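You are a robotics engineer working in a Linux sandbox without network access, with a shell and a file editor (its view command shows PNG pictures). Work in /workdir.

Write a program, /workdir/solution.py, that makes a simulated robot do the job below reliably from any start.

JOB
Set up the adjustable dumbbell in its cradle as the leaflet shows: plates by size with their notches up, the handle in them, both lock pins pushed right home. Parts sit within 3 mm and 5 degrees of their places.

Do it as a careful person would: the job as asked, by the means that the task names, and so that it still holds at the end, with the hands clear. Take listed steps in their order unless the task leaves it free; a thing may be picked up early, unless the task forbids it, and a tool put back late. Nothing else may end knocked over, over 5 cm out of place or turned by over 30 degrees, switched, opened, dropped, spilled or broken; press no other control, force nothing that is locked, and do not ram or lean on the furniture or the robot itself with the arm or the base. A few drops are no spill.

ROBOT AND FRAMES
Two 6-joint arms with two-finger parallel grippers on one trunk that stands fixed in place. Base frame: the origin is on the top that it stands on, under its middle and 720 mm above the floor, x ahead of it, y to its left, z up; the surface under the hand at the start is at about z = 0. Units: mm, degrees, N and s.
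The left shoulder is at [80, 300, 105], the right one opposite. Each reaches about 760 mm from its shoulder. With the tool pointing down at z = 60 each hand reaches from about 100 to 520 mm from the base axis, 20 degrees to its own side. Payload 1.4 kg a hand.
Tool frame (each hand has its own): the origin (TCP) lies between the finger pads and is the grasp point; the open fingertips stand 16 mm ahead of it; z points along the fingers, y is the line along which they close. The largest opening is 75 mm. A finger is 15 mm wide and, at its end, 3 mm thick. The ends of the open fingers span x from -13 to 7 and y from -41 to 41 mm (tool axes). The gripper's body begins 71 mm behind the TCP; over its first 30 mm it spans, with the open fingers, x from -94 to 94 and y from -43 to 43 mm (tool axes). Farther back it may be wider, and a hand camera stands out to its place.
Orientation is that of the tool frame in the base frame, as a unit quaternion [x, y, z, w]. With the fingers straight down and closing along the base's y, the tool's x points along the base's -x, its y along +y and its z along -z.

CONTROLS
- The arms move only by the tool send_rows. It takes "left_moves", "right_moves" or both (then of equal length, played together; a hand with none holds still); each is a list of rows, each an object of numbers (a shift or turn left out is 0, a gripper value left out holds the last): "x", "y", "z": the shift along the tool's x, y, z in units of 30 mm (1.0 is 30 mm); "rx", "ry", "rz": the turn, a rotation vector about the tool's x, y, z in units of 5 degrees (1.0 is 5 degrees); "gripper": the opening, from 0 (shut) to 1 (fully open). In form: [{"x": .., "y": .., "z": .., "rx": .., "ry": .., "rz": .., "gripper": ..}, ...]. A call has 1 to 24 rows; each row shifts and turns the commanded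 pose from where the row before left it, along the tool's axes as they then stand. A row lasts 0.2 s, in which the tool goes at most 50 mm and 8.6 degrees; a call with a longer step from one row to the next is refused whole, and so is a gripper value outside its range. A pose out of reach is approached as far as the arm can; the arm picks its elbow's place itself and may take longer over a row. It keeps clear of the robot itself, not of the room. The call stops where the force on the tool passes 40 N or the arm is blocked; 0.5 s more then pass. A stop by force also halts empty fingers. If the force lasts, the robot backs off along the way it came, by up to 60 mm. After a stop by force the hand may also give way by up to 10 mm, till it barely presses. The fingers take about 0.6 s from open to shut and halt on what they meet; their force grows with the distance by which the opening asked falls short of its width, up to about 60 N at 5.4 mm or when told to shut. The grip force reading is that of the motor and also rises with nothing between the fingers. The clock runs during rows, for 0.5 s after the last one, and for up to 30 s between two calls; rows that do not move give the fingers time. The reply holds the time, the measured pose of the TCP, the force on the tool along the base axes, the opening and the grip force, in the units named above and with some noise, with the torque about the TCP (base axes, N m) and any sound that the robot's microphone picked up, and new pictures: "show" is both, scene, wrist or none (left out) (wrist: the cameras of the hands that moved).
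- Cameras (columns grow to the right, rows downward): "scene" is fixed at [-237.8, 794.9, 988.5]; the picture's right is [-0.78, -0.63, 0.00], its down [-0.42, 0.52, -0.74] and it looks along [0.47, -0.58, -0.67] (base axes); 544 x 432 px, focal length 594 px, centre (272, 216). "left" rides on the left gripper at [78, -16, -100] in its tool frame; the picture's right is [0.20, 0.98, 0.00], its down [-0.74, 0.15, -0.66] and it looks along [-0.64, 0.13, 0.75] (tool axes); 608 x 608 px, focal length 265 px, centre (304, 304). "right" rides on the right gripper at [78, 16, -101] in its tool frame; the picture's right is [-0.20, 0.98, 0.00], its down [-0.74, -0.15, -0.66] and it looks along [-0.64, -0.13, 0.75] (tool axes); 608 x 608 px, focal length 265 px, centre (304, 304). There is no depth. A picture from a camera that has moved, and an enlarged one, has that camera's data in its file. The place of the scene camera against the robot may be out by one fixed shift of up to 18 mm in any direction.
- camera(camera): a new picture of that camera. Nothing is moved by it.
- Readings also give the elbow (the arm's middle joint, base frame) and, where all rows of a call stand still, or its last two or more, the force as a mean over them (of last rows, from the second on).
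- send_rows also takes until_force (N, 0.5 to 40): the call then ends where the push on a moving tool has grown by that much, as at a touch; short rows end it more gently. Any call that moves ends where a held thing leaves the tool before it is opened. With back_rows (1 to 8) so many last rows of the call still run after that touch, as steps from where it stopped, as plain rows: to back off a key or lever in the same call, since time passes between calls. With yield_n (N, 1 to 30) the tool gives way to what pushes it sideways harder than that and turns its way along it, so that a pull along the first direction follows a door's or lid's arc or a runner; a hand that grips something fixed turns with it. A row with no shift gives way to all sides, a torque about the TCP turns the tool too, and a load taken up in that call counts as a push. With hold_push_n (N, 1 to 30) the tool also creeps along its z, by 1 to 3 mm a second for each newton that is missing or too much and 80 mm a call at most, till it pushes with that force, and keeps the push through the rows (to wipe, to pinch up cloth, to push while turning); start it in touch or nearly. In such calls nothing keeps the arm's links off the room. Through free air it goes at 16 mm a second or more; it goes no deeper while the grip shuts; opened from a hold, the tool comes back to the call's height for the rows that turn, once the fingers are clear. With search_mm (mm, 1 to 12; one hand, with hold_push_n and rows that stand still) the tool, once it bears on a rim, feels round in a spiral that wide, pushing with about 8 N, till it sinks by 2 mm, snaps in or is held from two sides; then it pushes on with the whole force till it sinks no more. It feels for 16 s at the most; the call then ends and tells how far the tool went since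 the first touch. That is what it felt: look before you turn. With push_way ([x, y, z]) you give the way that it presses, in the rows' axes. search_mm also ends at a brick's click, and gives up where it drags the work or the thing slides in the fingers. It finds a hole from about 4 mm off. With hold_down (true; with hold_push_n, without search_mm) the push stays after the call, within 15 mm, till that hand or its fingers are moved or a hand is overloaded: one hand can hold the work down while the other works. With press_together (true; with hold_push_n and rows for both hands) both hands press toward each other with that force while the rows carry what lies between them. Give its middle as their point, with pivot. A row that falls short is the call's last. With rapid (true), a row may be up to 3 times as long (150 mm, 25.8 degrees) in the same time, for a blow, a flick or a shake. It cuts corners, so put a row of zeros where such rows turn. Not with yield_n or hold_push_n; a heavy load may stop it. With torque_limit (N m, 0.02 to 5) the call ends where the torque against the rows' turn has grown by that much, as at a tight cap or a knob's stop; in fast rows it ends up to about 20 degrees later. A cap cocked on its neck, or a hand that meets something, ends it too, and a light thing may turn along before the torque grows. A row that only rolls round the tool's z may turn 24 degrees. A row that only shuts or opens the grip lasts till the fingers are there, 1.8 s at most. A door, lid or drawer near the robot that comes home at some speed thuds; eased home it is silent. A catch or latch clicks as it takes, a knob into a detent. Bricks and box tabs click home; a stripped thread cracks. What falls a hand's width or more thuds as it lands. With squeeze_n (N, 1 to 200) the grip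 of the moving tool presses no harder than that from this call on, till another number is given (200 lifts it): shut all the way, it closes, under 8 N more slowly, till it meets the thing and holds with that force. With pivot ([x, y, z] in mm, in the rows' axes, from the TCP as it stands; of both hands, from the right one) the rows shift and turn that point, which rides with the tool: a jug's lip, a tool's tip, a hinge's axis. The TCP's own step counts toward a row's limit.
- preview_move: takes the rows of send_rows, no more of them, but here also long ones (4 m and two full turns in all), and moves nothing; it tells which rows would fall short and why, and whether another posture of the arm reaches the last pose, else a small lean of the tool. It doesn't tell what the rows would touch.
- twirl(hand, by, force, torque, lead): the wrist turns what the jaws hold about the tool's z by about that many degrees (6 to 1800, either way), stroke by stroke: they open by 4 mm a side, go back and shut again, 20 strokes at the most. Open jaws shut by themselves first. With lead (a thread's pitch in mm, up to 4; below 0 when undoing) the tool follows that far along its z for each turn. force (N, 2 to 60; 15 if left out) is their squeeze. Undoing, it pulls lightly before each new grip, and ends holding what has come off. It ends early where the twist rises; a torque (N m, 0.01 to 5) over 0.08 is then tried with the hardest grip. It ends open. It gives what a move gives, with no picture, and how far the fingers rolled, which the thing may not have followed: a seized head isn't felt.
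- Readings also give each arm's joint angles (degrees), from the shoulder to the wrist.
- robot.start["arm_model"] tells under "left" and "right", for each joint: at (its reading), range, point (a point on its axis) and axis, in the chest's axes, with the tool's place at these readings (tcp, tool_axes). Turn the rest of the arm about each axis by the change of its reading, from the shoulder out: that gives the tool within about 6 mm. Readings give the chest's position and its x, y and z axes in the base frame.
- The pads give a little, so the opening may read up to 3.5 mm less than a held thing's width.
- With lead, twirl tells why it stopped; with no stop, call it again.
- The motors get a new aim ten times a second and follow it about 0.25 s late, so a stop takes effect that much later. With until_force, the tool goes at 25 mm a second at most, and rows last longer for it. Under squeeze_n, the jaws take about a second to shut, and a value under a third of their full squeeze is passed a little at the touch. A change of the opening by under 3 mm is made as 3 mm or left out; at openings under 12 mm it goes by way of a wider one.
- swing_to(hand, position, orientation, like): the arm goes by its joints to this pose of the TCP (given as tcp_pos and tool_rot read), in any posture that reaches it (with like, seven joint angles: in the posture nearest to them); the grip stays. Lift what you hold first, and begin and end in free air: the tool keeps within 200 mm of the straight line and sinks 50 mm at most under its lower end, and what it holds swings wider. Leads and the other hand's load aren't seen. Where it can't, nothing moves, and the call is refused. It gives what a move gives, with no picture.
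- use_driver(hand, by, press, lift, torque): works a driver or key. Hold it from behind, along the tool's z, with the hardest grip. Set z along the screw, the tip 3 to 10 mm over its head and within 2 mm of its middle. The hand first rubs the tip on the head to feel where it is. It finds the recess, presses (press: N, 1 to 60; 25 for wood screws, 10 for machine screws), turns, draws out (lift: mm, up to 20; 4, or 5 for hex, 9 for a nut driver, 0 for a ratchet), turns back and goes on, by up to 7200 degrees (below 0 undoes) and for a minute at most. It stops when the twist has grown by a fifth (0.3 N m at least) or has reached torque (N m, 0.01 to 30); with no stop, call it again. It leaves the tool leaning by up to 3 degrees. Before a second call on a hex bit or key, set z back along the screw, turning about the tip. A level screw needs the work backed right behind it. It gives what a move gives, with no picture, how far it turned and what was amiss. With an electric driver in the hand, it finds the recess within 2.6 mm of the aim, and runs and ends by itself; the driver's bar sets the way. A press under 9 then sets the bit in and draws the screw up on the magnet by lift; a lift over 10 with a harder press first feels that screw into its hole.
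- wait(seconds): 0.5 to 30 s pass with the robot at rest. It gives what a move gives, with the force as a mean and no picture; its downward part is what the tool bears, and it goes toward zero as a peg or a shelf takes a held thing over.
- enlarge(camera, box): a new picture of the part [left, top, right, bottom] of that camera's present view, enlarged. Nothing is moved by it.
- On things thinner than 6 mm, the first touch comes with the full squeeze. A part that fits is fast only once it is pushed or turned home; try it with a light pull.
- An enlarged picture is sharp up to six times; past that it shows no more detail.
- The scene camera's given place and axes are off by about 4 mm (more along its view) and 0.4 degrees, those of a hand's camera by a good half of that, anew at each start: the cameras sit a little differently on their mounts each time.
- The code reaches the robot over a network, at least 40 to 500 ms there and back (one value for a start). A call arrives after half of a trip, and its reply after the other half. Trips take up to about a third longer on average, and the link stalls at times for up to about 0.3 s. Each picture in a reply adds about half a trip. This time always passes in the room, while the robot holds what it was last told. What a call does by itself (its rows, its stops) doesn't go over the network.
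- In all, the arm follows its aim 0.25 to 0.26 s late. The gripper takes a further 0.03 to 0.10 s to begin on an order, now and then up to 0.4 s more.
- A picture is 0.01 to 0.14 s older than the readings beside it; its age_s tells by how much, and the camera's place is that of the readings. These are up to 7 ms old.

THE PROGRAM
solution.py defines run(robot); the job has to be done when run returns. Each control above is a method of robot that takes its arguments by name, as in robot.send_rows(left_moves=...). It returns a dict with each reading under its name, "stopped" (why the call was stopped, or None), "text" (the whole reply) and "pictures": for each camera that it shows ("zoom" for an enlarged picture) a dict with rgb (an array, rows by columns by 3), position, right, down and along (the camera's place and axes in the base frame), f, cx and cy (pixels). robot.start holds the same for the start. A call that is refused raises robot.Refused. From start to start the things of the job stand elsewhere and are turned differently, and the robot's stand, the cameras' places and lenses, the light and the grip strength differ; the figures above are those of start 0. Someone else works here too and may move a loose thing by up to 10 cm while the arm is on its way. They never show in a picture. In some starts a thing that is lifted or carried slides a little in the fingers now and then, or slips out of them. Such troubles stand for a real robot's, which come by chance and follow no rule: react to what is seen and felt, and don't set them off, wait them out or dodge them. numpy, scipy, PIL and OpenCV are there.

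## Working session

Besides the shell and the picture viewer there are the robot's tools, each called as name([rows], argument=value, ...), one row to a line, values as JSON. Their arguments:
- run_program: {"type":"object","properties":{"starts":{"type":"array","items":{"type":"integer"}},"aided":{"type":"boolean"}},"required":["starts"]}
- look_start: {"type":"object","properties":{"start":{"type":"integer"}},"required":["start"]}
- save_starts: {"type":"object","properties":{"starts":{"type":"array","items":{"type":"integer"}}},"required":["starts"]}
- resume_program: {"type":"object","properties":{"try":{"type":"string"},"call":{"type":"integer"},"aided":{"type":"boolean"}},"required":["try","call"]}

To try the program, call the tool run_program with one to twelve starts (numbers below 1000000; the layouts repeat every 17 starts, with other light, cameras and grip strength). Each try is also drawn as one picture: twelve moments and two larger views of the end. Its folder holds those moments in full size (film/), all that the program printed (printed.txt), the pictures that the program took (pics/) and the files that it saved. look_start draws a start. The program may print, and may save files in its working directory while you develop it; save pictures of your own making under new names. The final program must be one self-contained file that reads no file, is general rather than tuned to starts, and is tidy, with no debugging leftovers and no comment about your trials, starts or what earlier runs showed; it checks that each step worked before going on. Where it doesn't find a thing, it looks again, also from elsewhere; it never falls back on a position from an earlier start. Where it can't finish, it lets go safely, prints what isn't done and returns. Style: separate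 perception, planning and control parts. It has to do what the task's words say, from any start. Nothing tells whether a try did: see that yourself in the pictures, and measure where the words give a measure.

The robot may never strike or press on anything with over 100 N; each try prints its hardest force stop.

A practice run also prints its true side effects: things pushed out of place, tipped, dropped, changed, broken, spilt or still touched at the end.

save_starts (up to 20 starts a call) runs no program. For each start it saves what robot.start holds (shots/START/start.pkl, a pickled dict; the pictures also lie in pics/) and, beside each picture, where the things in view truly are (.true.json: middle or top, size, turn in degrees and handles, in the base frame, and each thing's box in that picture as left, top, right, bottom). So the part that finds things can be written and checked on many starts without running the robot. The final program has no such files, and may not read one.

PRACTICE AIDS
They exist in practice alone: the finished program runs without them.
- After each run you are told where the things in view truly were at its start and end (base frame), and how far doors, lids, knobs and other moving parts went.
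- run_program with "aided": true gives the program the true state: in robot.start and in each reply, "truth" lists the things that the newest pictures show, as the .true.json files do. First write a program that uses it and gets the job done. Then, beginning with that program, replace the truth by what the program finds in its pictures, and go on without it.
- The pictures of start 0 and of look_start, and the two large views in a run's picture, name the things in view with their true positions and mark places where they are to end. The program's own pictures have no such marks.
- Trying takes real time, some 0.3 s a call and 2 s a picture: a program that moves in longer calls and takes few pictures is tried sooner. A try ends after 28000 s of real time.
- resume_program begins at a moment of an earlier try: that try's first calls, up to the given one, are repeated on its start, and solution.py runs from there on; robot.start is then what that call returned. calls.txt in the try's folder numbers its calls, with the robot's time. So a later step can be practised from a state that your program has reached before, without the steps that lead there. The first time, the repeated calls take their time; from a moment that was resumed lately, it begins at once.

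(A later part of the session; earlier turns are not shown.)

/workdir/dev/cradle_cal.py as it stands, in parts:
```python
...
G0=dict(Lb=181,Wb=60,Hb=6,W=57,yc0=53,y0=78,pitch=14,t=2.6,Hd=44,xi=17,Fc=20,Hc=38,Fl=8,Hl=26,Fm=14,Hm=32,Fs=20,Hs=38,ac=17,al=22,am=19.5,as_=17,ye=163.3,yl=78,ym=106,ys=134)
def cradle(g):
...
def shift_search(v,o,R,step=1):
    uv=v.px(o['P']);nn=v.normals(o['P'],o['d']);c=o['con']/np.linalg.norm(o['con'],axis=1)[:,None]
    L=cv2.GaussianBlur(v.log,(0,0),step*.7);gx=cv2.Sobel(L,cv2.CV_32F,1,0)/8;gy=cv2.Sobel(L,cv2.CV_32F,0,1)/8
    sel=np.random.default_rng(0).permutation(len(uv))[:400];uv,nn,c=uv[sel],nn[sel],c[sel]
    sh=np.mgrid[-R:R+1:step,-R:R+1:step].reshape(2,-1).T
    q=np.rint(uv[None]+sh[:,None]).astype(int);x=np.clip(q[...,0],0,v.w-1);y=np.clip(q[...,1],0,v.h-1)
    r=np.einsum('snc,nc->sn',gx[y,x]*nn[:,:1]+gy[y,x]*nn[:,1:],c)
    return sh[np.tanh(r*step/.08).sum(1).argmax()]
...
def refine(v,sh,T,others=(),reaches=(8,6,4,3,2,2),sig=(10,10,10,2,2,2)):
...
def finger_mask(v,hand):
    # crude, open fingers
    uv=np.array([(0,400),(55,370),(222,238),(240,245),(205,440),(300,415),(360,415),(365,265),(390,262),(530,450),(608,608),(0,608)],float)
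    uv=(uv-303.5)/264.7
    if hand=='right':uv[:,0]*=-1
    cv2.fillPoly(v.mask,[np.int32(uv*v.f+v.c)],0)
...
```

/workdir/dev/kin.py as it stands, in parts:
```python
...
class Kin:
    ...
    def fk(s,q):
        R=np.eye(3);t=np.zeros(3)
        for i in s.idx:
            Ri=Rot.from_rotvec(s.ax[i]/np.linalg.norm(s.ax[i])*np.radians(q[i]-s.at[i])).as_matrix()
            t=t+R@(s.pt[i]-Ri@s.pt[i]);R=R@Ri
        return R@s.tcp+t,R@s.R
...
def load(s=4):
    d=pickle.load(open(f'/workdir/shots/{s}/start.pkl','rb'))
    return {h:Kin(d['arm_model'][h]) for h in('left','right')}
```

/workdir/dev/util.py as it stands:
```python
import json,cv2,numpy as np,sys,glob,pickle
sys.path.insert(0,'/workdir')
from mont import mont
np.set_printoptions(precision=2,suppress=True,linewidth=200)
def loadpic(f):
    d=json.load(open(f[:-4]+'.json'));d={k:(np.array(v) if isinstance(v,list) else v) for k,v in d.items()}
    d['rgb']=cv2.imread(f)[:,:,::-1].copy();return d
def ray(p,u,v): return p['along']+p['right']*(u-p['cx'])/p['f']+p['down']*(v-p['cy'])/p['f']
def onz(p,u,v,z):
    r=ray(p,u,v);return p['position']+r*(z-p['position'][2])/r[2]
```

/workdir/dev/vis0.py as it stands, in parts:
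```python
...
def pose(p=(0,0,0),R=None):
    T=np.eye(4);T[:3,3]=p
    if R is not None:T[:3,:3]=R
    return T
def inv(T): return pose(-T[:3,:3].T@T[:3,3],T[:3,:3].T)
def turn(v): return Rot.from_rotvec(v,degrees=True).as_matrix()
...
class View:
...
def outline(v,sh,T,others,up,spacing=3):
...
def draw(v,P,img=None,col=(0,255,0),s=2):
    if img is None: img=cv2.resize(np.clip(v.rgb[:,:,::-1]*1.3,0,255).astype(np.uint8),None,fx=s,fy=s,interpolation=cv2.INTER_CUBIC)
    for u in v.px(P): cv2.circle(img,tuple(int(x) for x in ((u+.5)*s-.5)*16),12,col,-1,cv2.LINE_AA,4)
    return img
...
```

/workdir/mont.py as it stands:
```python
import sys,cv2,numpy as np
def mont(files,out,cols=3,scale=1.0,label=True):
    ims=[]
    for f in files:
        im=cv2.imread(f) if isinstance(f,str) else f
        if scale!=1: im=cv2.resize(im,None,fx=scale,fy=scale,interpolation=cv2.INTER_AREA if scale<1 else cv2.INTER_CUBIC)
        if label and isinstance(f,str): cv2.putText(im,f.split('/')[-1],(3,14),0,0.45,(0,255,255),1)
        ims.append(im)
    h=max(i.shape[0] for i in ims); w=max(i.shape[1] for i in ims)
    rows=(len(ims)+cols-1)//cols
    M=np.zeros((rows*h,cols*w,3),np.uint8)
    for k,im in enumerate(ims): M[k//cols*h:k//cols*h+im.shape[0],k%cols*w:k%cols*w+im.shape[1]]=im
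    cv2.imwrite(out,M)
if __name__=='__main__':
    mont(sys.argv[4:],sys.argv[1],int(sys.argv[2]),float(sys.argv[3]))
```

run_program(starts=[7,9,13], aided=true)

```text
start 7: the program ran to its end; ended at 92 s after 160 calls; force stops 0; side effects: none; picture: runs/006_start7/film.png
truly, at the start (base frame, mm): large weight plate middle [455.0, 312.0, 57.0], turned -90.0 degrees; large weight plate middle [455.0, 198.0, 57.0], turned -90.0 degrees; medium weight plate middle [455.0, 350.0, 51.0], turned -90.0 degrees; medium weight plate middle [455.0, 236.0, 51.0], turned -90.0 degrees; small weight plate middle [455.0, 160.0, 45.0], turned -90.0 degrees; small weight plate middle [455.0, 274.0, 45.0], turned -90.0 degrees; lock pin middle [230.0, 268.0, 12.0], turned -1.0 degrees; large weight plate middle [455.0, -390.0, 57.0], turned -90.0 degrees; large weight plate middle [455.0, -276.0, 57.0], turned -90.0 degrees; medium weight plate middle [455.0, -238.0, 51.0], turned -90.0 degrees; medium weight plate middle [455.0, -352.0, 51.0], turned -90.0 degrees; small weight plate middle [455.0, -200.0, 45.0], turned -90.0 degrees; small weight plate middle [455.0, -314.0, 45.0], turned -90.0 degrees; lock pin middle [230.0, -308.0, 12.0], turned -179.0 degrees; dumbbell handle middle [215.0, -26.0, 40.0], turned -92.0 degrees; steel handle weight middle [230.0, 495.0, 50.0], turned -90.0 degrees
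truly, at the end (base frame, mm): large weight plate middle [455.0, 312.0, 57.0], turned -90.0 degrees; large weight plate middle [455.0, 198.0, 57.0], turned -90.0 degrees; medium weight plate middle [455.0, 350.0, 51.0], turned -90.0 degrees; medium weight plate middle [455.0, 236.0, 51.0], turned -90.0 degrees; small weight plate middle [455.0, 160.0, 45.0], turned -90.0 degrees; small weight plate middle [455.0, 274.0, 45.0], turned -90.0 degrees; lock pin middle [230.0, 268.0, 12.0], turned -1.0 degrees; large weight plate middle [455.0, -390.0, 57.0], turned -90.0 degrees; large weight plate middle [455.0, -276.0, 57.0], turned -90.0 degrees; medium weight plate middle [455.0, -238.0, 51.0], turned -90.0 degrees; medium weight plate middle [455.0, -352.0, 51.0], turned -90.0 degrees; small weight plate middle [455.0, -200.0, 45.0], turned -90.0 degrees; small weight plate middle [455.0, -314.0, 45.0], turned -90.0 degrees; lock pin middle [230.0, -308.0, 12.0], turned -179.0 degrees; dumbbell handle middle [215.0, -26.0, 40.0], turned -92.0 degrees; steel handle weight middle [230.0, 495.0, 50.0], turned -90.0 degrees
0.  -0.8] right t 72.4 p [ 340.6 -145.1  133. ] ypr [ 0.81 18.64 -0.71] F [1.7, 0.9, 0.0] w 75.0 g 0.1 stop None
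126 by [-4  0  0] moved [-2.2  1.3  1.8] right t 73.3 p [ 338.4 -143.8  134.8] ypr [ 0.9 19.  -0.5] F [0.4, 0.3, 0.2] w 75.0 g 0.0 stop None
128 by [-4  0  0] moved [-4.8  0.8 -0.4] right t 74.1 p [ 333.6 -143.   134.4] ypr [ 0.88 18.88 -0.38] F [0.8, 0.1, 1.0] w 75.0 g 0.1 stop None
130 by [0 0 4] moved [-2.5 -0.8 -0.1] right t 75.0 p [ 331.1 -143.8  134.3] ypr [ 1.05 18.41 -0.75] F [-0.3, 0.4, -0.7] w 75.0 g 0.1 stop None
132 by [0 0 4] moved [0.3 0.2 3.8] right t 75.8 p [ 331.4 -143.6  138.1] ypr [ 1.03 18.52 -0.63] F [-0.3, -0.6, -0.1] w 75.0 g 0.0 stop None
134 by [0 0 4] moved [-0.8 -0.6  3.4] right t 76.7 p [ 330.6 -144.2  141.5] ypr [ 1.05 18.3  -0.75] F [-0.5, -1.2, -1.5] w 75.0 g 0.0 stop None
136 by [ 0  0 -4] moved [0.7 0.1 0.1] right t 77.5 p [ 331.3 -144.1  141.6] ypr [ 1.03 18.52 -0.63] F [0.6, 0.5, 0.7] w 75.0 g 0.0 stop None
138 by [ 0  0 -4] moved [ 0.1  0.6 -3.3] right t 78.3 p [ 331.4 -143.5  138.3] ypr [ 1.03 18.64 -0.63] F [1.6, 0.4, 0.4] w 75.0 g 0.1 stop None
140 by [ 0  0 -4] moved [ 0.3 -0.5 -3.2] right t 79.2 p [ 331.7 -144.   135.1] ypr [ 0.91 18.64 -0.61] F [0.3, 0.6, 0.6] w 75.0 g 0.1 stop None
142 by [ 0  0 -4] moved [ 0.1 -0.2 -4.3] right t 80.0 p [ 331.8 -144.2  130.8] ypr [ 0.91 18.52 -0.61] F [0.7, 0.2, 0.6] w 75.0 g 0.0 stop None
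144 goto [ 335 -200  150] right t 82.3 p [ 334.8 -199.   145.2] ypr [44.32 20.17 -0.26] F [-0.4, 0.0, -0.8] w 75.0 g 0.1 stop None
146 goto [ 338.76 -216.45   79.28] right t 84.7 p [ 340.1 -215.2   87. ] ypr [94.39 21.18  1.24] F [-0.9, 1.0, -0.6] w 75.0 g 0.1 stop None
148 goto [ 347.51 -198.38   90.86] right t 85.5 p [ 345.3 -201.3   88.3] ypr [88.14 20.97  3.81] F [-1.6, -0.8, -0.8] w 75.0 g 0.0 stop None
150 goto [ 339.02 -180.71  100.33] right t 86.4 p [ 343.7 -180.9  100.9] ypr [88.55 24.25 -0.6 ] F [0.8, 0.0, 1.3] w 75.0 g 0.0 stop None
152 goto [ 342.63 -209.77   70.67] right t 87.4 p [ 339.7 -206.    69.2] ypr [89.09 29.43 -0.68] F [1.2, 0.6, -0.4] w 75.0 g 0.0 stop None
154 goto [ 349.96 -213.43   78.37] right t 88.7 p [ 347.2 -216.2   78.2] ypr [94.19 15.87 -1.89] F [-2.0, -0.5, -0.2] w 75.0 g 0.0 stop None
156 goto [ 354.98 -224.27  103.96] right t 89.7 p [ 354.8 -223.   104.3] ypr [91.29 26.33  0.53] F [-2.0, 0.5, -1.1] w 75.0 g 0.1 stop None
158 goto [ 300 -295  165] right t 91.5 p [ 303.5 -294.6  160.5] ypr [60.25 20.58  1.52] F [-0.4, 0.3, -0.5] w 75.0 g 0.2 stop None

start 9: the program ran to its end; ended at 92 s after 160 calls; force stops 0; side effects: none; picture: runs/006_start9/film.png
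truly, at the start (base frame, mm): large weight plate middle [455.0, 312.0, 57.0], turned -90.0 degrees; large weight plate middle [455.0, 198.0, 57.0], turned -90.0 degrees; medium weight plate middle [455.0, 350.0, 51.0], turned -90.0 degrees; medium weight plate middle [455.0, 236.0, 51.0], turned -90.0 degrees; small weight plate middle [455.0, 160.0, 45.0], turned -90.0 degrees; small weight plate middle [455.0, 274.0, 45.0], turned -90.0 degrees; lock pin middle [230.0, 268.0, 12.0], turned -1.0 degrees; large weight plate middle [455.0, -390.0, 57.0], turned -90.0 degrees; large weight plate middle [455.0, -276.0, 57.0], turned -90.0 degrees; medium weight plate middle [455.0, -238.0, 51.0], turned -90.0 degrees; medium weight plate middle [455.0, -352.0, 51.0], turned -90.0 degrees; small weight plate middle [455.0, -200.0, 45.0], turned -90.0 degrees; small weight plate middle [455.0, -314.0, 45.0], turned -90.0 degrees; lock pin middle [230.0, -308.0, 12.0], turned -179.0 degrees; dumbbell handle middle [210.0, 0.0, 40.0], turned -111.0 degrees; steel handle weight middle [230.0, 495.0, 50.0], turned -90.0 degrees
truly, at the end (base frame, mm): large weight plate middle [455.0, 312.0, 57.0], turned -90.0 degrees; large weight plate middle [455.0, 198.0, 57.0], turned -90.0 degrees; medium weight plate middle [455.0, 350.0, 51.0], turned -90.0 degrees; medium weight plate middle [455.0, 236.0, 51.0], turned -90.0 degrees; small weight plate middle [455.0, 160.0, 45.0], turned -90.0 degrees; small weight plate middle [455.0, 274.0, 45.0], turned -90.0 degrees; lock pin middle [230.0, 268.0, 12.0], turned -1.0 degrees; large weight plate middle [455.0, -390.0, 57.0], turned -90.0 degrees; large weight plate middle [455.0, -276.0, 57.0], turned -90.0 degrees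; medium weight plate middle [455.0, -238.0, 51.0], turned -90.0 degrees; medium weight plate middle [455.0, -352.0, 51.0], turned -90.0 degrees; small weight plate middle [455.0, -200.0, 45.0], turned -90.0 degrees; small weight plate middle [455.0, -314.0, 45.0], turned -90.0 degrees; lock pin middle [230.0, -308.0, 12.0], turned -179.0 degrees; dumbbell handle middle [210.0, 0.0, 40.0], turned -111.0 degrees; steel handle weight middle [230.0, 495.0, 50.0], turned -90.0 degrees
.3 -0.5] right t 72.2 p [ 342.8 -144.5  132.8] ypr [ 0.56 19.22 -0.56] F [0.0, 1.2, 0.5] w 75.0 g 0.3 stop None
126 by [-4  0  0] moved [-4.  -1.2 -0.4] right t 73.1 p [ 338.8 -145.7  132.4] ypr [ 0.56 19.11 -0.56] F [1.0, 0.1, 0.2] w 75.0 g 0.1 stop None
128 by [-4  0  0] moved [-4.9  0.   0.2] right t 73.9 p [ 333.9 -145.7  132.6] ypr [ 0.56 19.   -0.56] F [1.0, 0.9, 1.1] w 75.0 g 0.1 stop None
130 by [0 0 4] moved [-1.2 -1.1 -0.5] right t 74.8 p [ 332.7 -146.8  132.1] ypr [ 0.71 18.64 -0.81] F [0.0, -0.2, -0.7] w 75.0 g 0.2 stop None
132 by [0 0 4] moved [0.4 0.7 4.5] right t 75.6 p [ 333.1 -146.1  136.6] ypr [ 0.68 18.75 -0.58] F [-0.7, 0.6, 0.9] w 75.0 g 0.2 stop None
134 by [0 0 4] moved [-0.2  0.2  4. ] right t 76.5 p [ 332.9 -145.9  140.6] ypr [ 0.68 18.75 -0.58] F [1.2, 0.3, -0.9] w 75.0 g 0.2 stop None
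136 by [ 0  0 -4] moved [ 0.3  0.2 -0.1] right t 77.3 p [ 333.2 -145.7  140.5] ypr [ 0.68 18.88 -0.58] F [1.2, 0.4, 0.1] w 75.0 g 0.0 stop None
138 by [ 0  0 -4] moved [-0.1 -0.6 -3.3] right t 78.2 p [ 333.1 -146.3  137.2] ypr [ 0.68 18.88 -0.58] F [0.6, 0.0, 0.2] w 75.0 g 0.2 stop None
140 by [ 0  0 -4] moved [ 0.4  0.4 -3.4] right t 79.0 p [ 333.5 -145.9  133.8] ypr [ 0.56 19.   -0.56] F [1.2, 1.0, 0.5] w 75.0 g 0.1 stop None
142 by [ 0  0 -4] moved [-0.2 -0.2 -4.5] right t 79.9 p [ 333.3 -146.1  129.3] ypr [ 0.56 19.   -0.56] F [0.4, 0.8, 0.9] w 75.0 g 0.1 stop None
144 goto [ 335 -200  150] right t 82.1 p [ 334.  -198.4  143.7] ypr [44.85 19.57  0.02] F [0.2, 0.1, -1.0] w 75.0 g 0.0 stop None
146 goto [ 338.76 -216.45   79.28] right t 84.6 p [ 342.1 -215.    89.1] ypr [94.28 21.33  0.93] F [-1.1, 0.1, -0.3] w 75.0 g 0.0 stop None
148 goto [ 347.51 -198.38   90.86] right t 85.4 p [ 341.8 -202.2   87.4] ypr [87.73 21.05  3.8 ] F [-3.0, -0.1, -1.2] w 75.0 g 0.1 stop None
150 goto [ 339.02 -180.71  100.33] right t 86.5 p [ 344.3 -180.6   99. ] ypr [88.36 24.17 -0.48] F [1.7, -0.2, 0.6] w 75.0 g 0.1 stop None
152 goto [ 342.63 -209.77   70.67] right t 87.7 p [ 340.1 -206.4   70.8] ypr [89.79 29.67 -0.78] F [0.5, -0.1, -0.2] w 75.0 g 0.1 stop None
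154 goto [ 349.96 -213.43   78.37] right t 88.9 p [ 349.6 -215.2   78.9] ypr [93.98 16.2  -2.04] F [-0.7, -0.2, -0.1] w 75.0 g 0.0 stop None
156 goto [ 354.98 -224.27  103.96] right t 90.0 p [ 354.3 -222.8  104.2] ypr [91.38 25.99  0.51] F [-1.5, 0.3, -1.1] w 75.0 g 0.1 stop None
158 goto [ 300 -295  165] right t 91.8 p [ 305.3 -293.   163.6] ypr [60.7  20.77  0.8 ] F [1.1, 0.5, 0.7] w 75.0 g 0.0 stop None

start 13: the program ran to its end; ended at 91 s after 160 calls; force stops 0; side effects: none; picture: runs/006_start13/film.png
truly, at the start (base frame, mm): large weight plate middle [455.0, 312.0, 57.0], turned -90.0 degrees; large weight plate middle [455.0, 198.0, 57.0], turned -90.0 degrees; medium weight plate middle [455.0, 350.0, 51.0], turned -90.0 degrees; medium weight plate middle [455.0, 236.0, 51.0], turned -90.0 degrees; small weight plate middle [455.0, 160.0, 45.0], turned -90.0 degrees; small weight plate middle [455.0, 274.0, 45.0], turned -90.0 degrees; lock pin middle [230.0, 268.0, 12.0], turned -1.0 degrees; large weight plate middle [455.0, -390.0, 57.0], turned -90.0 degrees; large weight plate middle [455.0, -276.0, 57.0], turned -90.0 degrees; medium weight plate middle [455.0, -238.0, 51.0], turned -90.0 degrees; medium weight plate middle [455.0, -352.0, 51.0], turned -90.0 degrees; small weight plate middle [455.0, -200.0, 45.0], turned -90.0 degrees; small weight plate middle [455.0, -314.0, 45.0], turned -90.0 degrees; lock pin middle [230.0, -308.0, 12.0], turned -179.0 degrees; dumbbell handle middle [182.0, -30.0, 40.0], turned -107.0 degrees; steel handle weight middle [230.0, 495.0, 50.0], turned -90.0 degrees
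truly, at the end (base frame, mm): large weight plate middle [455.0, 312.0, 57.0], turned -90.0 degrees; large weight plate middle [455.0, 198.0, 57.0], turned -90.0 degrees; medium weight plate middle [455.0, 350.0, 51.0], turned -90.0 degrees; medium weight plate middle [455.0, 236.0, 51.0], turned -90.0 degrees; small weight plate middle [455.0, 160.0, 45.0], turned -90.0 degrees; small weight plate middle [455.0, 274.0, 45.0], turned -90.0 degrees; lock pin middle [230.0, 268.0, 12.0], turned -1.0 degrees; large weight plate middle [455.0, -390.0, 57.0], turned -90.0 degrees; large weight plate middle [455.0, -276.0, 57.0], turned -90.0 degrees; medium weight plate middle [455.0, -238.0, 51.0], turned -90.0 degrees; medium weight plate middle [455.0, -352.0, 51.0], turned -90.0 degrees; small weight plate middle [455.0, -200.0, 45.0], turned -90.0 degrees; small weight plate middle [455.0, -314.0, 45.0], turned -90.0 degrees; lock pin middle [230.0, -308.0, 12.0], turned -179.0 degrees; dumbbell handle middle [182.0, -30.0, 40.0], turned -107.0 degrees; steel handle weight middle [230.0, 495.0, 50.0], turned -90.0 degrees
1.7] right t 71.5 p [ 342.8 -144.1  135.1] ypr [ 0.26 18.89 -0.16] F [0.7, 0.8, 0.9] w 75.0 g 0.1 stop None
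126 by [-4  0  0] moved [-4.3 -1.5  0. ] right t 72.3 p [ 338.5 -145.6  135.1] ypr [ 0.26 18.89 -0.16] F [2.1, 1.3, 0.6] w 75.0 g 0.1 stop None
128 by [-4  0  0] moved [-2.8  0.  -0.4] right t 73.2 p [ 335.7 -145.6  134.7] ypr [ 0.38 18.64 -0.18] F [1.9, 0.0, 0.9] w 75.0 g 0.0 stop None
130 by [0 0 4] moved [-1.5  0.1  0.7] right t 74.0 p [ 334.2 -145.5  135.4] ypr [ 0.4  18.64 -0.3 ] F [-0.5, -0.3, -1.4] w 75.0 g 0.1 stop None
132 by [0 0 4] moved [-1.6 -1.1  1.1] right t 74.8 p [ 332.6 -146.6  136.5] ypr [ 0.55 18.19 -0.55] F [-0.1, -0.3, -0.9] w 75.0 g 0.1 stop None
134 by [0 0 4] moved [0.6 0.7 6.5] right t 75.7 p [ 333.2 -145.9  143. ] ypr [ 0.42 18.53 -0.42] F [0.8, -0.5, -0.4] w 75.0 g 0.1 stop None
136 by [ 0  0 -4] moved [ 0.4  0.1 -0.2] right t 76.5 p [ 333.6 -145.8  142.8] ypr [ 0.4  18.53 -0.3 ] F [0.8, -0.6, 0.0] w 75.0 g 0.0 stop None
138 by [ 0  0 -4] moved [ 0.6  0.8 -1.6] right t 77.3 p [ 334.2 -145.   141.2] ypr [ 0.38 18.75 -0.18] F [0.4, 0.7, 0.9] w 75.0 g 0.1 stop None
140 by [ 0  0 -4] moved [-0.1 -0.6 -4.6] right t 78.2 p [ 334.1 -145.6  136.6] ypr [ 0.4  18.64 -0.3 ] F [2.1, -0.3, 1.4] w 75.0 g 0.0 stop None
142 by [ 0  0 -4] moved [ 0.4  0.  -3.3] right t 79.0 p [ 334.5 -145.6  133.3] ypr [ 0.26 18.64 -0.16] F [1.5, 1.3, 1.2] w 75.0 g 0.1 stop None
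144 goto [ 335 -200  150] right t 81.2 p [ 335.  -199.1  146.1] ypr [44.9  20.19 -0.62] F [-0.5, -0.2, -0.5] w 75.0 g 0.0 stop None
146 goto [ 338.76 -216.45   79.28] right t 83.6 p [ 341.5 -214.6   85.5] ypr [93.96 21.33  1.32] F [-0.1, 1.2, 0.2] w 75.0 g 0.0 stop None
148 goto [ 347.51 -198.38   90.86] right t 84.5 p [ 342.5 -200.9   85.5] ypr [88.33 20.9   3.69] F [-0.6, -0.5, -0.6] w 75.0 g 0.0 stop None
150 goto [ 339.02 -180.71  100.33] right t 85.5 p [ 341.1 -182.9  100.2] ypr [87.86 23.83 -0.04] F [1.8, 0.5, 0.4] w 75.0 g 0.0 stop None
152 goto [ 342.63 -209.77   70.67] right t 86.5 p [ 339.1 -205.7   70.8] ypr [89.66 29.67 -0.91] F [1.5, 0.5, 0.8] w 75.0 g 0.2 stop None
154 goto [ 349.96 -213.43   78.37] right t 87.8 p [ 350.9 -214.4   79.2] ypr [93.97 16.29 -1.96] F [-0.4, -0.6, -0.5] w 75.0 g 0.0 stop None
156 goto [ 354.98 -224.27  103.96] right t 89.0 p [ 354.4 -222.1  103.5] ypr [91.68 26.17  0.27] F [-1.4, 0.8, -0.4] w 75.0 g 0.1 stop None
158 goto [ 300 -295  165] right t 90.8 p [ 306.5 -294.5  163.4] ypr [60.5  20.28  0.71] F [1.2, 0.1, 0.6] w 75.0 g 0.1 stop None
```

```bash
cd /workdir; ls runs; head -3 runs/*_start7/printed.txt | cut -c1-1500
```

```text
002_start1
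003_start4
004_start4
005_start4
006_start13
006_start7
006_start9
{'stopped': None, 'text': 'every row is in reach', 'every row is in reach': '', 'truth': [{'name': 'large weight plate', 'centre': [455.0, 312.0, 57.0], 'size': [10.0, 104.0, 104.0], 'yaw': -90.0, 'tilt': 0, 'foot_top_z': [5.0, 109.0]}, {'name': 'large weight plate', 'centre': [455.0, 198.0, 57.0], 'size': [10.0, 104.0, 104.0], 'yaw': -90.0, 'tilt': 0, 'foot_top_z': [5.0, 109.0]}, {'name': 'medium weight plate', 'centre': [455.0, 350.0, 51.0], 'size': [10.0, 92.0, 92.0], 'yaw': -90.0, 'tilt': 0, 'foot_top_z': [5.0, 97.0]}, {'name': 'medium weight plate', 'centre': [455.0, 236.0, 51.0], 'size': [10.0, 92.0, 92.0], 'yaw': -90.0, 'tilt': 0, 'foot_top_z': [5.0, 97.0]}, {'name': 'small weight plate', 'centre': [455.0, 160.0, 45.0], 'size': [10.0, 80.0, 80.0], 'yaw': -90.0, 'tilt': 0, 'foot_top_z': [5.0, 85.0]}, {'name': 'small weight plate', 'centre': [455.0, 274.0, 45.0], 'size': [10.0, 80.0, 80.0], 'yaw': -90.0, 'tilt': 0, 'foot_top_z': [5.0, 85.0]}, {'name': 'lock pin', 'centre': [230.0, 268.0, 12.0], 'size': [24.0, 24.0, 118.0], 'yaw': -1.0, 'tilt': 90, 'foot_top_z': [0.0, 24.0]}, {'name': 'large weight plate', 'centre': [455.0, -390.0, 57.0], 'size': [10.0, 104.0, 104.0], 'yaw': -90.0, 'tilt': 0, 'foot_top_z': [5.0, 109.0]}, {'name': 'large weight plate', 'centre': [455.0, -276.0, 57.0], 'size': [10.0, 104.0, 104.0], 'yaw': -90.0, 'tilt': 0, 'foot_top_z': [5.0, 109.0]}, {'name': 'medium weight plate', 'centre': [455.0, -238.0, 51.0], 'size': [10.0, 92.0, 92.0], 'yaw': -90.0, 
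{'stopped': None, 'text': 'left hand would fall short: row 1 (row 1: joint 4 at its end (1 is at the shoulder); short by 570.0 mm and 0.0 degrees; no clear posture reaches the last pose from here)', 'left hand would fall short': 'row 1 (row 1: joint 4 at its end (1 is at the shoulder); short by 570.0 mm and 0.0 degrees; no clear posture reaches the last pose from here)', 'truth': [{'name': 'large weight plate', 'centre': [455.0, 312.0, 57.0], 'size': [10.0, 104.0, 104.0], 'yaw': -90.0, 'tilt': 0, 'foot_top_z': [5.0, 109.0]}, {'name': 'large weight plate', 'centre': [455.0, 198.0, 57.0], 'size': [10.0, 104.0, 104.0], 'yaw': -90.0, 'tilt': 0, 'foot_top_z': [5.0, 109.0]}, {'name': 'medium weight plate', 'centre': [455.0, 350.0, 51.0], 'size': [10.0, 92.0, 92.0], 'yaw': -90.0, 'tilt': 0, 'foot_top_z': [5.0, 97.0]}, {'name': 'medium weight plate', 'centre': [455.0, 236.0, 51.0], 'size': [10.0, 92.0, 92.0], 'yaw': -90.0, 'tilt': 0, 'foot_top_z': [5.0, 97.0]}, {'name': 'small weight plate', 'centre': [455.0, 160.0, 45.0], 'size': [10.0, 80.0, 80.0], 'yaw': -90.0, 'tilt': 0, 'foot_top_z': [5.0, 85.0]}, {'name': 'small weight plate', 'centre': [455.0, 274.0, 45.0], 'size': [10.0, 80.0, 80.0], 'yaw': -90.0, 'tilt': 0, 'foot_top_z': [5.0, 85.0]}, {'name': 'lock pin', 'centre': [230.0, 268.0, 12.0], 'size': [24.0, 24.0, 118.0], 'yaw': -1.0, 'tilt': 90, 'foot_top_z': [0.0, 24.0]}, {'name': 'large weight plate', 'centre': [455.0, -390.0, 57.0], 'size': [10.0, 104.0, 104.0], 'yaw': -90.0, '
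1 goto [350 295 165] left t 1.5 p [352.7 295.4 163.9] ypr [ 0.04 19.7  -0.24] F [1.8, 0.3, 1.1] w 75.0 g 0.0 stop None
```

```bash
cd /workdir/dev; export OMP_NUM_THREADS=1 OPENBLAS_NUM_THREADS=1
cat > an3.py <<'E'
from cradle_cal import *
g=dict(G0);g.update(Lb=180,Wb=60,Hb=7.3,W=56.3,yc0=52.7,y0=78,t=2.9,Hd=46,xi=17.4,Fc=22,Hc=40.3,Fl=10,Hl=28.3,Fm=16,Hm=34.3,Fs=22,Hs=40.3,ac=17.4,al=22,am=19.5,as_=17,ye=163.5)
sh=cradle(g);TW=pose((345,-20,0))
if __name__=='__main__':
  for run in sys.argv[1:]:
    log=pickle.load(open(f'../runs/{run}/log.pkl','rb'));files=sorted(f for f in glob.glob(f'../runs/{run}/pics/*.png') if '/000_' not in f)
    out=[];k=0;ims=[]
    for n,name,kw,o in log:
        if name!='camera': last=o;continue
        h=kw['camera'];v=View(loadpic(files[k]));k+=1;finger_mask(v,h)
        T=inv(v.T)@TW;oo=outline(v,sh,T,[],T[:3,2],5)
        s=shift_search(v,oo,36,2);T=pose(R=turn(np.degrees([-s[1]/v.f,s[0]/v.f,0])))@T
        T,oo,w,off=refine(v,sh,T,reaches=(6,5,4,3,2),sig=(15,15,15,4,4,4))
        Tr=pose(last[h+'_tcp_pos'],Rot.from_quat(last[h+'_tool_rot']).as_matrix())
        out.append(dict(h=h,q=np.array(last[h+'_joint angles']),Tr=Tr,Tc=v.T,T=T,med=np.median(np.abs(off)),n=n));ims.append(draw(v,oo['P'],s=1))
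    pickle.dump(out,open(f'an3_{run}.pkl','wb'))
    print(run,np.array([o['med'] for o in out]))
E
python3 an3.py 006_start7 006_start9 & python3 an3.py 006_start13; wait
cat > an3b.py <<'E'
from util import *
from vis0 import *
from kin import Kin
run=sys.argv[1]
out=pickle.load(open(f'an3_{run}.pkl','rb'));TW=pose((345,-20,0))
st=pickle.load(open(f'../runs/{run}/start.pkl','rb'))
for o in out:
    if o['h']!='left':continue
    X=inv(o['Tr'])@o['Tc'];Tt=TW@inv(o['T'])@inv(X)
    K=Kin(st['arm_model'][o['h']]);p,R=K.fk(o['q'])
    print(o['h'][0],o['Tr'][:3,3],'true-read',Tt[:3,3]-o['Tr'][:3,3],Rot.from_matrix(Tt[:3,:3]@o['Tr'][:3,:3].T).as_rotvec(degrees=True),'fk',p-o['Tr'][:3,3],Rot.from_matrix(R@o['Tr'][:3,:3].T).as_rotvec(degrees=True),'X',X[:3,3])
E
python3 an3b.py 006_start7
```

```text
006_start13 [0.31 0.54 0.93 1.43 1.46 0.78 0.68 0.81 0.35 1.22 0.4  0.38 0.37 0.37 0.39 0.39 0.61 0.61 0.84 0.85 0.9  0.6  0.62 0.67 0.65 0.67 0.65 0.63 0.66 0.65 0.64 0.52 0.54 0.56 0.69 0.67 0.54 0.63 0.29
 0.39 0.24 0.21 0.55 0.28 0.2  0.32 0.28 0.22 0.3  0.26 0.27 0.28 0.28 0.3  0.28 0.31 0.49 0.47 0.32 0.32 0.32 0.3  0.3  0.27 0.31 0.29 0.29 0.3  0.31 1.24 0.41 0.37 0.36 0.5  0.49 1.02]
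006_start7 [1.36 1.3  1.41 1.22 1.25 1.43 1.27 1.31 1.33 1.61 1.07 1.2  1.13 1.22 1.43 1.09 1.18 1.13 1.22 1.25 1.48 1.43 1.18 1.2  1.07 1.33 1.21 1.2  1.17 1.33 1.09 1.25 1.45 0.48 1.05 0.78 0.41 0.43 1.08
 0.21 0.44 0.27 1.   0.96 0.55 1.   0.97 1.34 0.93 1.02 1.06 0.33 1.   1.06 1.11 0.32 0.34 1.02 1.03 1.01 1.02 1.05 0.88 1.08 0.99 0.99 1.03 1.   0.97 0.86 0.55 0.5  0.51 0.56 0.62 0.56]
006_start9 [0.62 0.22 0.52 1.14 0.19 0.47 0.92 0.31 0.4  1.14 0.47 0.5  1.05 0.48 0.5  0.22 0.2  0.22 0.25 0.53 0.25 0.25 0.22 0.22 0.47 0.22 0.21 0.23 0.22 0.46 0.48 0.59 0.68 0.34 1.03 0.38 0.62 0.62 1.28
 0.27 0.29 0.32 0.89 0.63 1.5  1.36 0.34 0.5  0.55 0.54 0.53 0.52 0.52 0.56 0.5  0.52 0.49 0.32 0.3  0.3  0.52 0.52 0.53 0.47 0.49 0.48 0.49 0.56 0.57 0.78 0.63 0.94 1.17 0.6  1.55 1.07]
l [340.4 154.3 115.9] true-read [11.32  5.01  8.45] [ 3.88 -6.79  2.37] fk [-0.26  0.21 -0.23] [0.02 0.02 0.02] X [  78.75  -16.47 -101.83]
l [371.9  92.  134.8] true-read [ 1.45 -0.5  22.23] [ 0.55 -8.32  1.6 ] fk [-0.42  0.25 -0.42] [0.12 0.06 0.06] X [  78.91  -16.53 -102.02]
l [339.6 127.9 120.8] true-read [  6.03 -13.    12.6 ] [-3.19 -5.99 -5.56] fk [-0.25  0.17 -0.5 ] [0.05 0.09 0.04] X [  79.02  -16.37 -101.68]
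l [317.4  77.7 150.8] true-read [-0.64  7.39  3.98] [ 1.38 -2.77  4.01] fk [-0.41 -0.07 -0.48] [ 0.04  0.   -0.12] X [  78.8   -16.35 -101.75]
l [377.2 127.5 139.7] true-read [ 2.05  7.54 15.09] [ 3.06 -6.46  4.09] fk [ 0.08  0.02 -0.19] [-0.04  0.01  0.01] X [  78.79  -16.07 -101.75]
l [350.1  52.1 144.1] true-read [ 6.45 -8.38  4.36] [-1.55 -1.89 -4.55] fk [-0.08  0.06 -0.12] [ 0.03 -0.01  0.01] X [  78.74  -16.27 -101.88]
l [309.4 101.2 133.1] true-read [ 7.48  7.76 11.85] [ 1.29 -5.15  3.47] fk [-0.11 -0.17 -0.21] [ 0.11 -0.05 -0.09] X [  78.74  -16.41 -101.96]
l [348.7  73.8 156.3] true-read [-4.    6.58  4.11] [ 1.96 -2.99  3.51] fk [-0.44  0.03 -0.62] [ 0.14  0.09 -0.07] X [  78.58  -16.75 -101.86]
l [323.6 132.3 143.9] true-read [ 6.32 -9.12 13.34] [ 0.27 -7.51 -2.49] fk [-0.01  0.46  0.01] [ 0.06 -0.02  0.01] X [  78.93  -16.38 -101.89]
l [313.2  56.4 155.7] true-read [ 5.39 -6.44  6.96] [-1.26 -3.09 -4.59] fk [0.16 0.57 0.13] [ 0.04  0.   -0.03] X [  78.64  -15.84 -101.86]
l [337.4 100.7 134.4] true-read [ 0.27  8.77 11.12] [ 2.89 -5.04  2.92] fk [ 0.4   0.26 -0.29] [ 0.12 -0.04  0.01] X [  78.46  -16.16 -101.37]
l [337.6 104.2 136.1] true-read [ 1.22  9.76 11.16] [ 2.68 -5.33  3.34] fk [-0.2  -0.    0.04] [-0.06 -0.07  0.01] X [  78.88  -16.26 -101.77]
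l [338.2 109.2 135.1] true-read [ 2.66  7.34 11.73] [ 4.38 -5.14  3.13] fk [-0.37  0.09 -0.15] [0.02 0.08 0.09] X [  78.88  -16.75 -101.77]
l [337.4 108.3 135. ] true-read [ 6.02 10.7  12.45] [ 3.02 -5.36  3.43] fk [-0.06  0.18 -0.03] [0.07 0.02 0.01] X [  79.    -16.55 -102.02]
l [336.4 105.7 135.9] true-read [ 7.63 -6.46 11.68] [-1.04 -6.38 -2.66] fk [-0.1   0.39  0.  ] [0.11 0.05 0.05] X [  78.91  -16.48 -102.04]
l [335.9 101.8 135.4] true-read [ 0.96 10.6  11.1 ] [ 2.91 -5.36  3.32] fk [-0.16 -0.13 -0.29] [-0.03  0.01  0.03] X [  78.76  -16.57 -101.87]
l [336.3  97.  135.9] true-read [ 4.9  10.74 10.22] [ 2.68 -5.22  3.48] fk [-0.23 -0.58 -0.12] [ 0.   -0.04 -0.06] X [  78.87  -16.6  -101.82]
l [339.1  94.7 136.5] true-read [ 4.87 10.83  8.86] [ 2.35 -5.49  3.58] fk [ 0.14  0.   -0.25] [ 0.05 -0.01  0.06] X [  78.63  -16.37 -101.5 ]
l [341.2  94.8 135.7] true-read [ 4.66 10.36  9.09] [ 2.37 -5.01  3.38] fk [ 0.21 -0.18  0.13] [ 0.08 -0.04 -0.08] X [  78.75  -16.62 -101.76]
l [345.9  95.7 136.3] true-read [ 6.23 10.94  8.41] [ 2.37 -6.01  3.52] fk [-0.24 -0.12  0.01] [ 0.08 -0.   -0.07] X [  78.8   -16.65 -101.83]
l [345.3  95.1 136.1] true-read [ 4.23 -8.6   9.64] [-0.78 -4.43 -1.72] fk [-0.02 -0.08  0.35] [-0.04 -0.08  0.04] X [  78.95  -16.54 -101.89]
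l [344.4  94.5 136.1] true-read [ 5.77  1.13 12.86] [ 0.75 -5.88 -0.1 ] fk [-0.18 -0.29 -0.01] [ 0.04  0.03 -0.05] X [  78.64  -16.31 -101.76]
l [340.8  92.8 136.6] true-read [ 5.2  10.34  9.27] [ 2.53 -5.19  3.38] fk [ 0.15 -0.14 -0.08] [ 0.08 -0.05 -0.11] X [  78.81  -16.25 -101.76]
l [336.4  93.3 135.4] true-read [ 2.01  6.71 14.2 ] [ 4.23 -5.93  3.16] fk [0.36 0.05 0.18] [-0.07 -0.12  0.05] X [  78.82  -16.47 -101.56]
l [334.5  94.6 135.9] true-read [ 5.24 10.78  7.84] [ 2.36 -5.87  3.28] fk [-0.13 -0.11 -0.1 ] [-0.01  0.03  0.03] X [  78.85  -16.41 -101.99]
l [332.8  95.6 138. ] true-read [ 2.18  5.75 15.34] [ 4.59 -6.19  3.42] fk [-0.17  0.28 -0.28] [ 0.08  0.08 -0.01] X [  78.7   -16.56 -101.86]
l [333.6  95.  142.8] true-read [4.81 9.06 9.21] [ 2.6  -5.55  3.39] fk [ 0.1   0.02 -0.03] [-0.06 -0.01  0.01] X [  78.56  -16.23 -102.01]
l [334.3  94.3 143.3] true-read [-1.46  9.39  9.05] [ 2.4  -4.8   3.35] fk [ 0.06  0.12 -0.42] [ 0.03 -0.03  0.03] X [  78.99  -16.09 -101.62]
l [333.4  95.  139.3] true-read [ 5.64 10.35  8.31] [ 2.35 -5.54  3.46] fk [ 0.16  0.06 -0.1 ] [-0.03 -0.04  0.1 ] X [  78.8   -16.43 -101.76]
l [333.   95.2 135.3] true-read [ 4.49 10.06  9.62] [ 2.89 -6.13  3.49] fk [ 0.04  0.27 -0.04] [ 0.05  0.04 -0.01] X [  78.51  -16.64 -101.76]
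l [333.1  95.  131.2] true-read [-1.52  7.24 15.12] [ 4.41 -5.29  3.15] fk [-0.29 -0.18 -0.34] [ 0.02  0.04 -0.02] X [  79.11  -16.45 -101.87]
l [337.2 156.9 151.4] true-read [3.14 7.99 2.64] [ 1.43 -2.61  4.8 ] fk [ 0.16 -0.19 -0.03] [ 0.03  0.   -0.15] X [  78.35  -16.73 -101.74]
l [339.  142.8 100.5] true-read [ -0.58 -13.65  11.09] [-7.91 -1.01 -0.17] fk [-0.2  -0.29  0.11] [-0.01 -0.03 -0.05] X [  78.05  -17.7  -100.94]
l [335.9 177.   97.1] true-read [-7.44 -4.49  9.21] [-3.69 -6.33  3.38] fk [-0.06  0.07 -0.07] [ 0.07 -0.01 -0.02] X [  77.47  -17.14 -101.85]
l [352.8 167.1  95.8] true-read [-1.5  -2.95  9.  ] [-4.77 -3.57  0.1 ] fk [-0.55  0.27 -0.53] [-0.01  0.14 -0.01] X [  77.76  -17.41 -101.33]
l [353.6 192.   94.7] true-read [-0.91 -0.    8.54] [-2.33 -4.87  0.61] fk [-0.32 -0.18 -0.57] [-0.01  0.01 -0.12] X [  77.7   -17.1  -101.19]
l [350.3 146.4 102.2] true-read [-7.42 -4.52  8.74] [-3.68 -5.96  3.45] fk [ 0.37  0.15 -0.26] [ 0.06 -0.06  0.12] X [  77.27  -17.59 -101.56]
l [353.1 148.8  90.2] true-read [-7.55 -4.94  9.79] [-3.86 -6.13  3.67] fk [-0.1   0.09 -0.17] [-0.12  0.08  0.09] X [  77.8   -17.33 -101.12]
```

```bash
cd /workdir/dev; export OMP_NUM_THREADS=1 OPENBLAS_NUM_THREADS=1
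python3 - <<'E'
from an3 import *
ims=[]
for run,ks in [('006_start7',[0,10,49]),('006_start9',[3,44]),('006_start13',[3])]:
    out=pickle.load(open(f'an3_{run}.pkl','rb'));files=sorted(f for f in glob.glob(f'../runs/{run}/pics/*.png') if '/000_' not in f)
    for k in ks:
        v=View(loadpic(files[k]));T=inv(v.T)@TW;finger_mask(v,out[k]['h'])
        im=draw(v,outline(v,sh,T,[],T[:3,2],8)['P'],s=1,col=(0,0,255));T=out[k]['T'];draw(v,outline(v,sh,T,[],T[:3,2],8)['P'],im,s=1);ims.append(im[:450])
mont(ims,'../pics/m.png',3)
E
```

```text
(no output)
```

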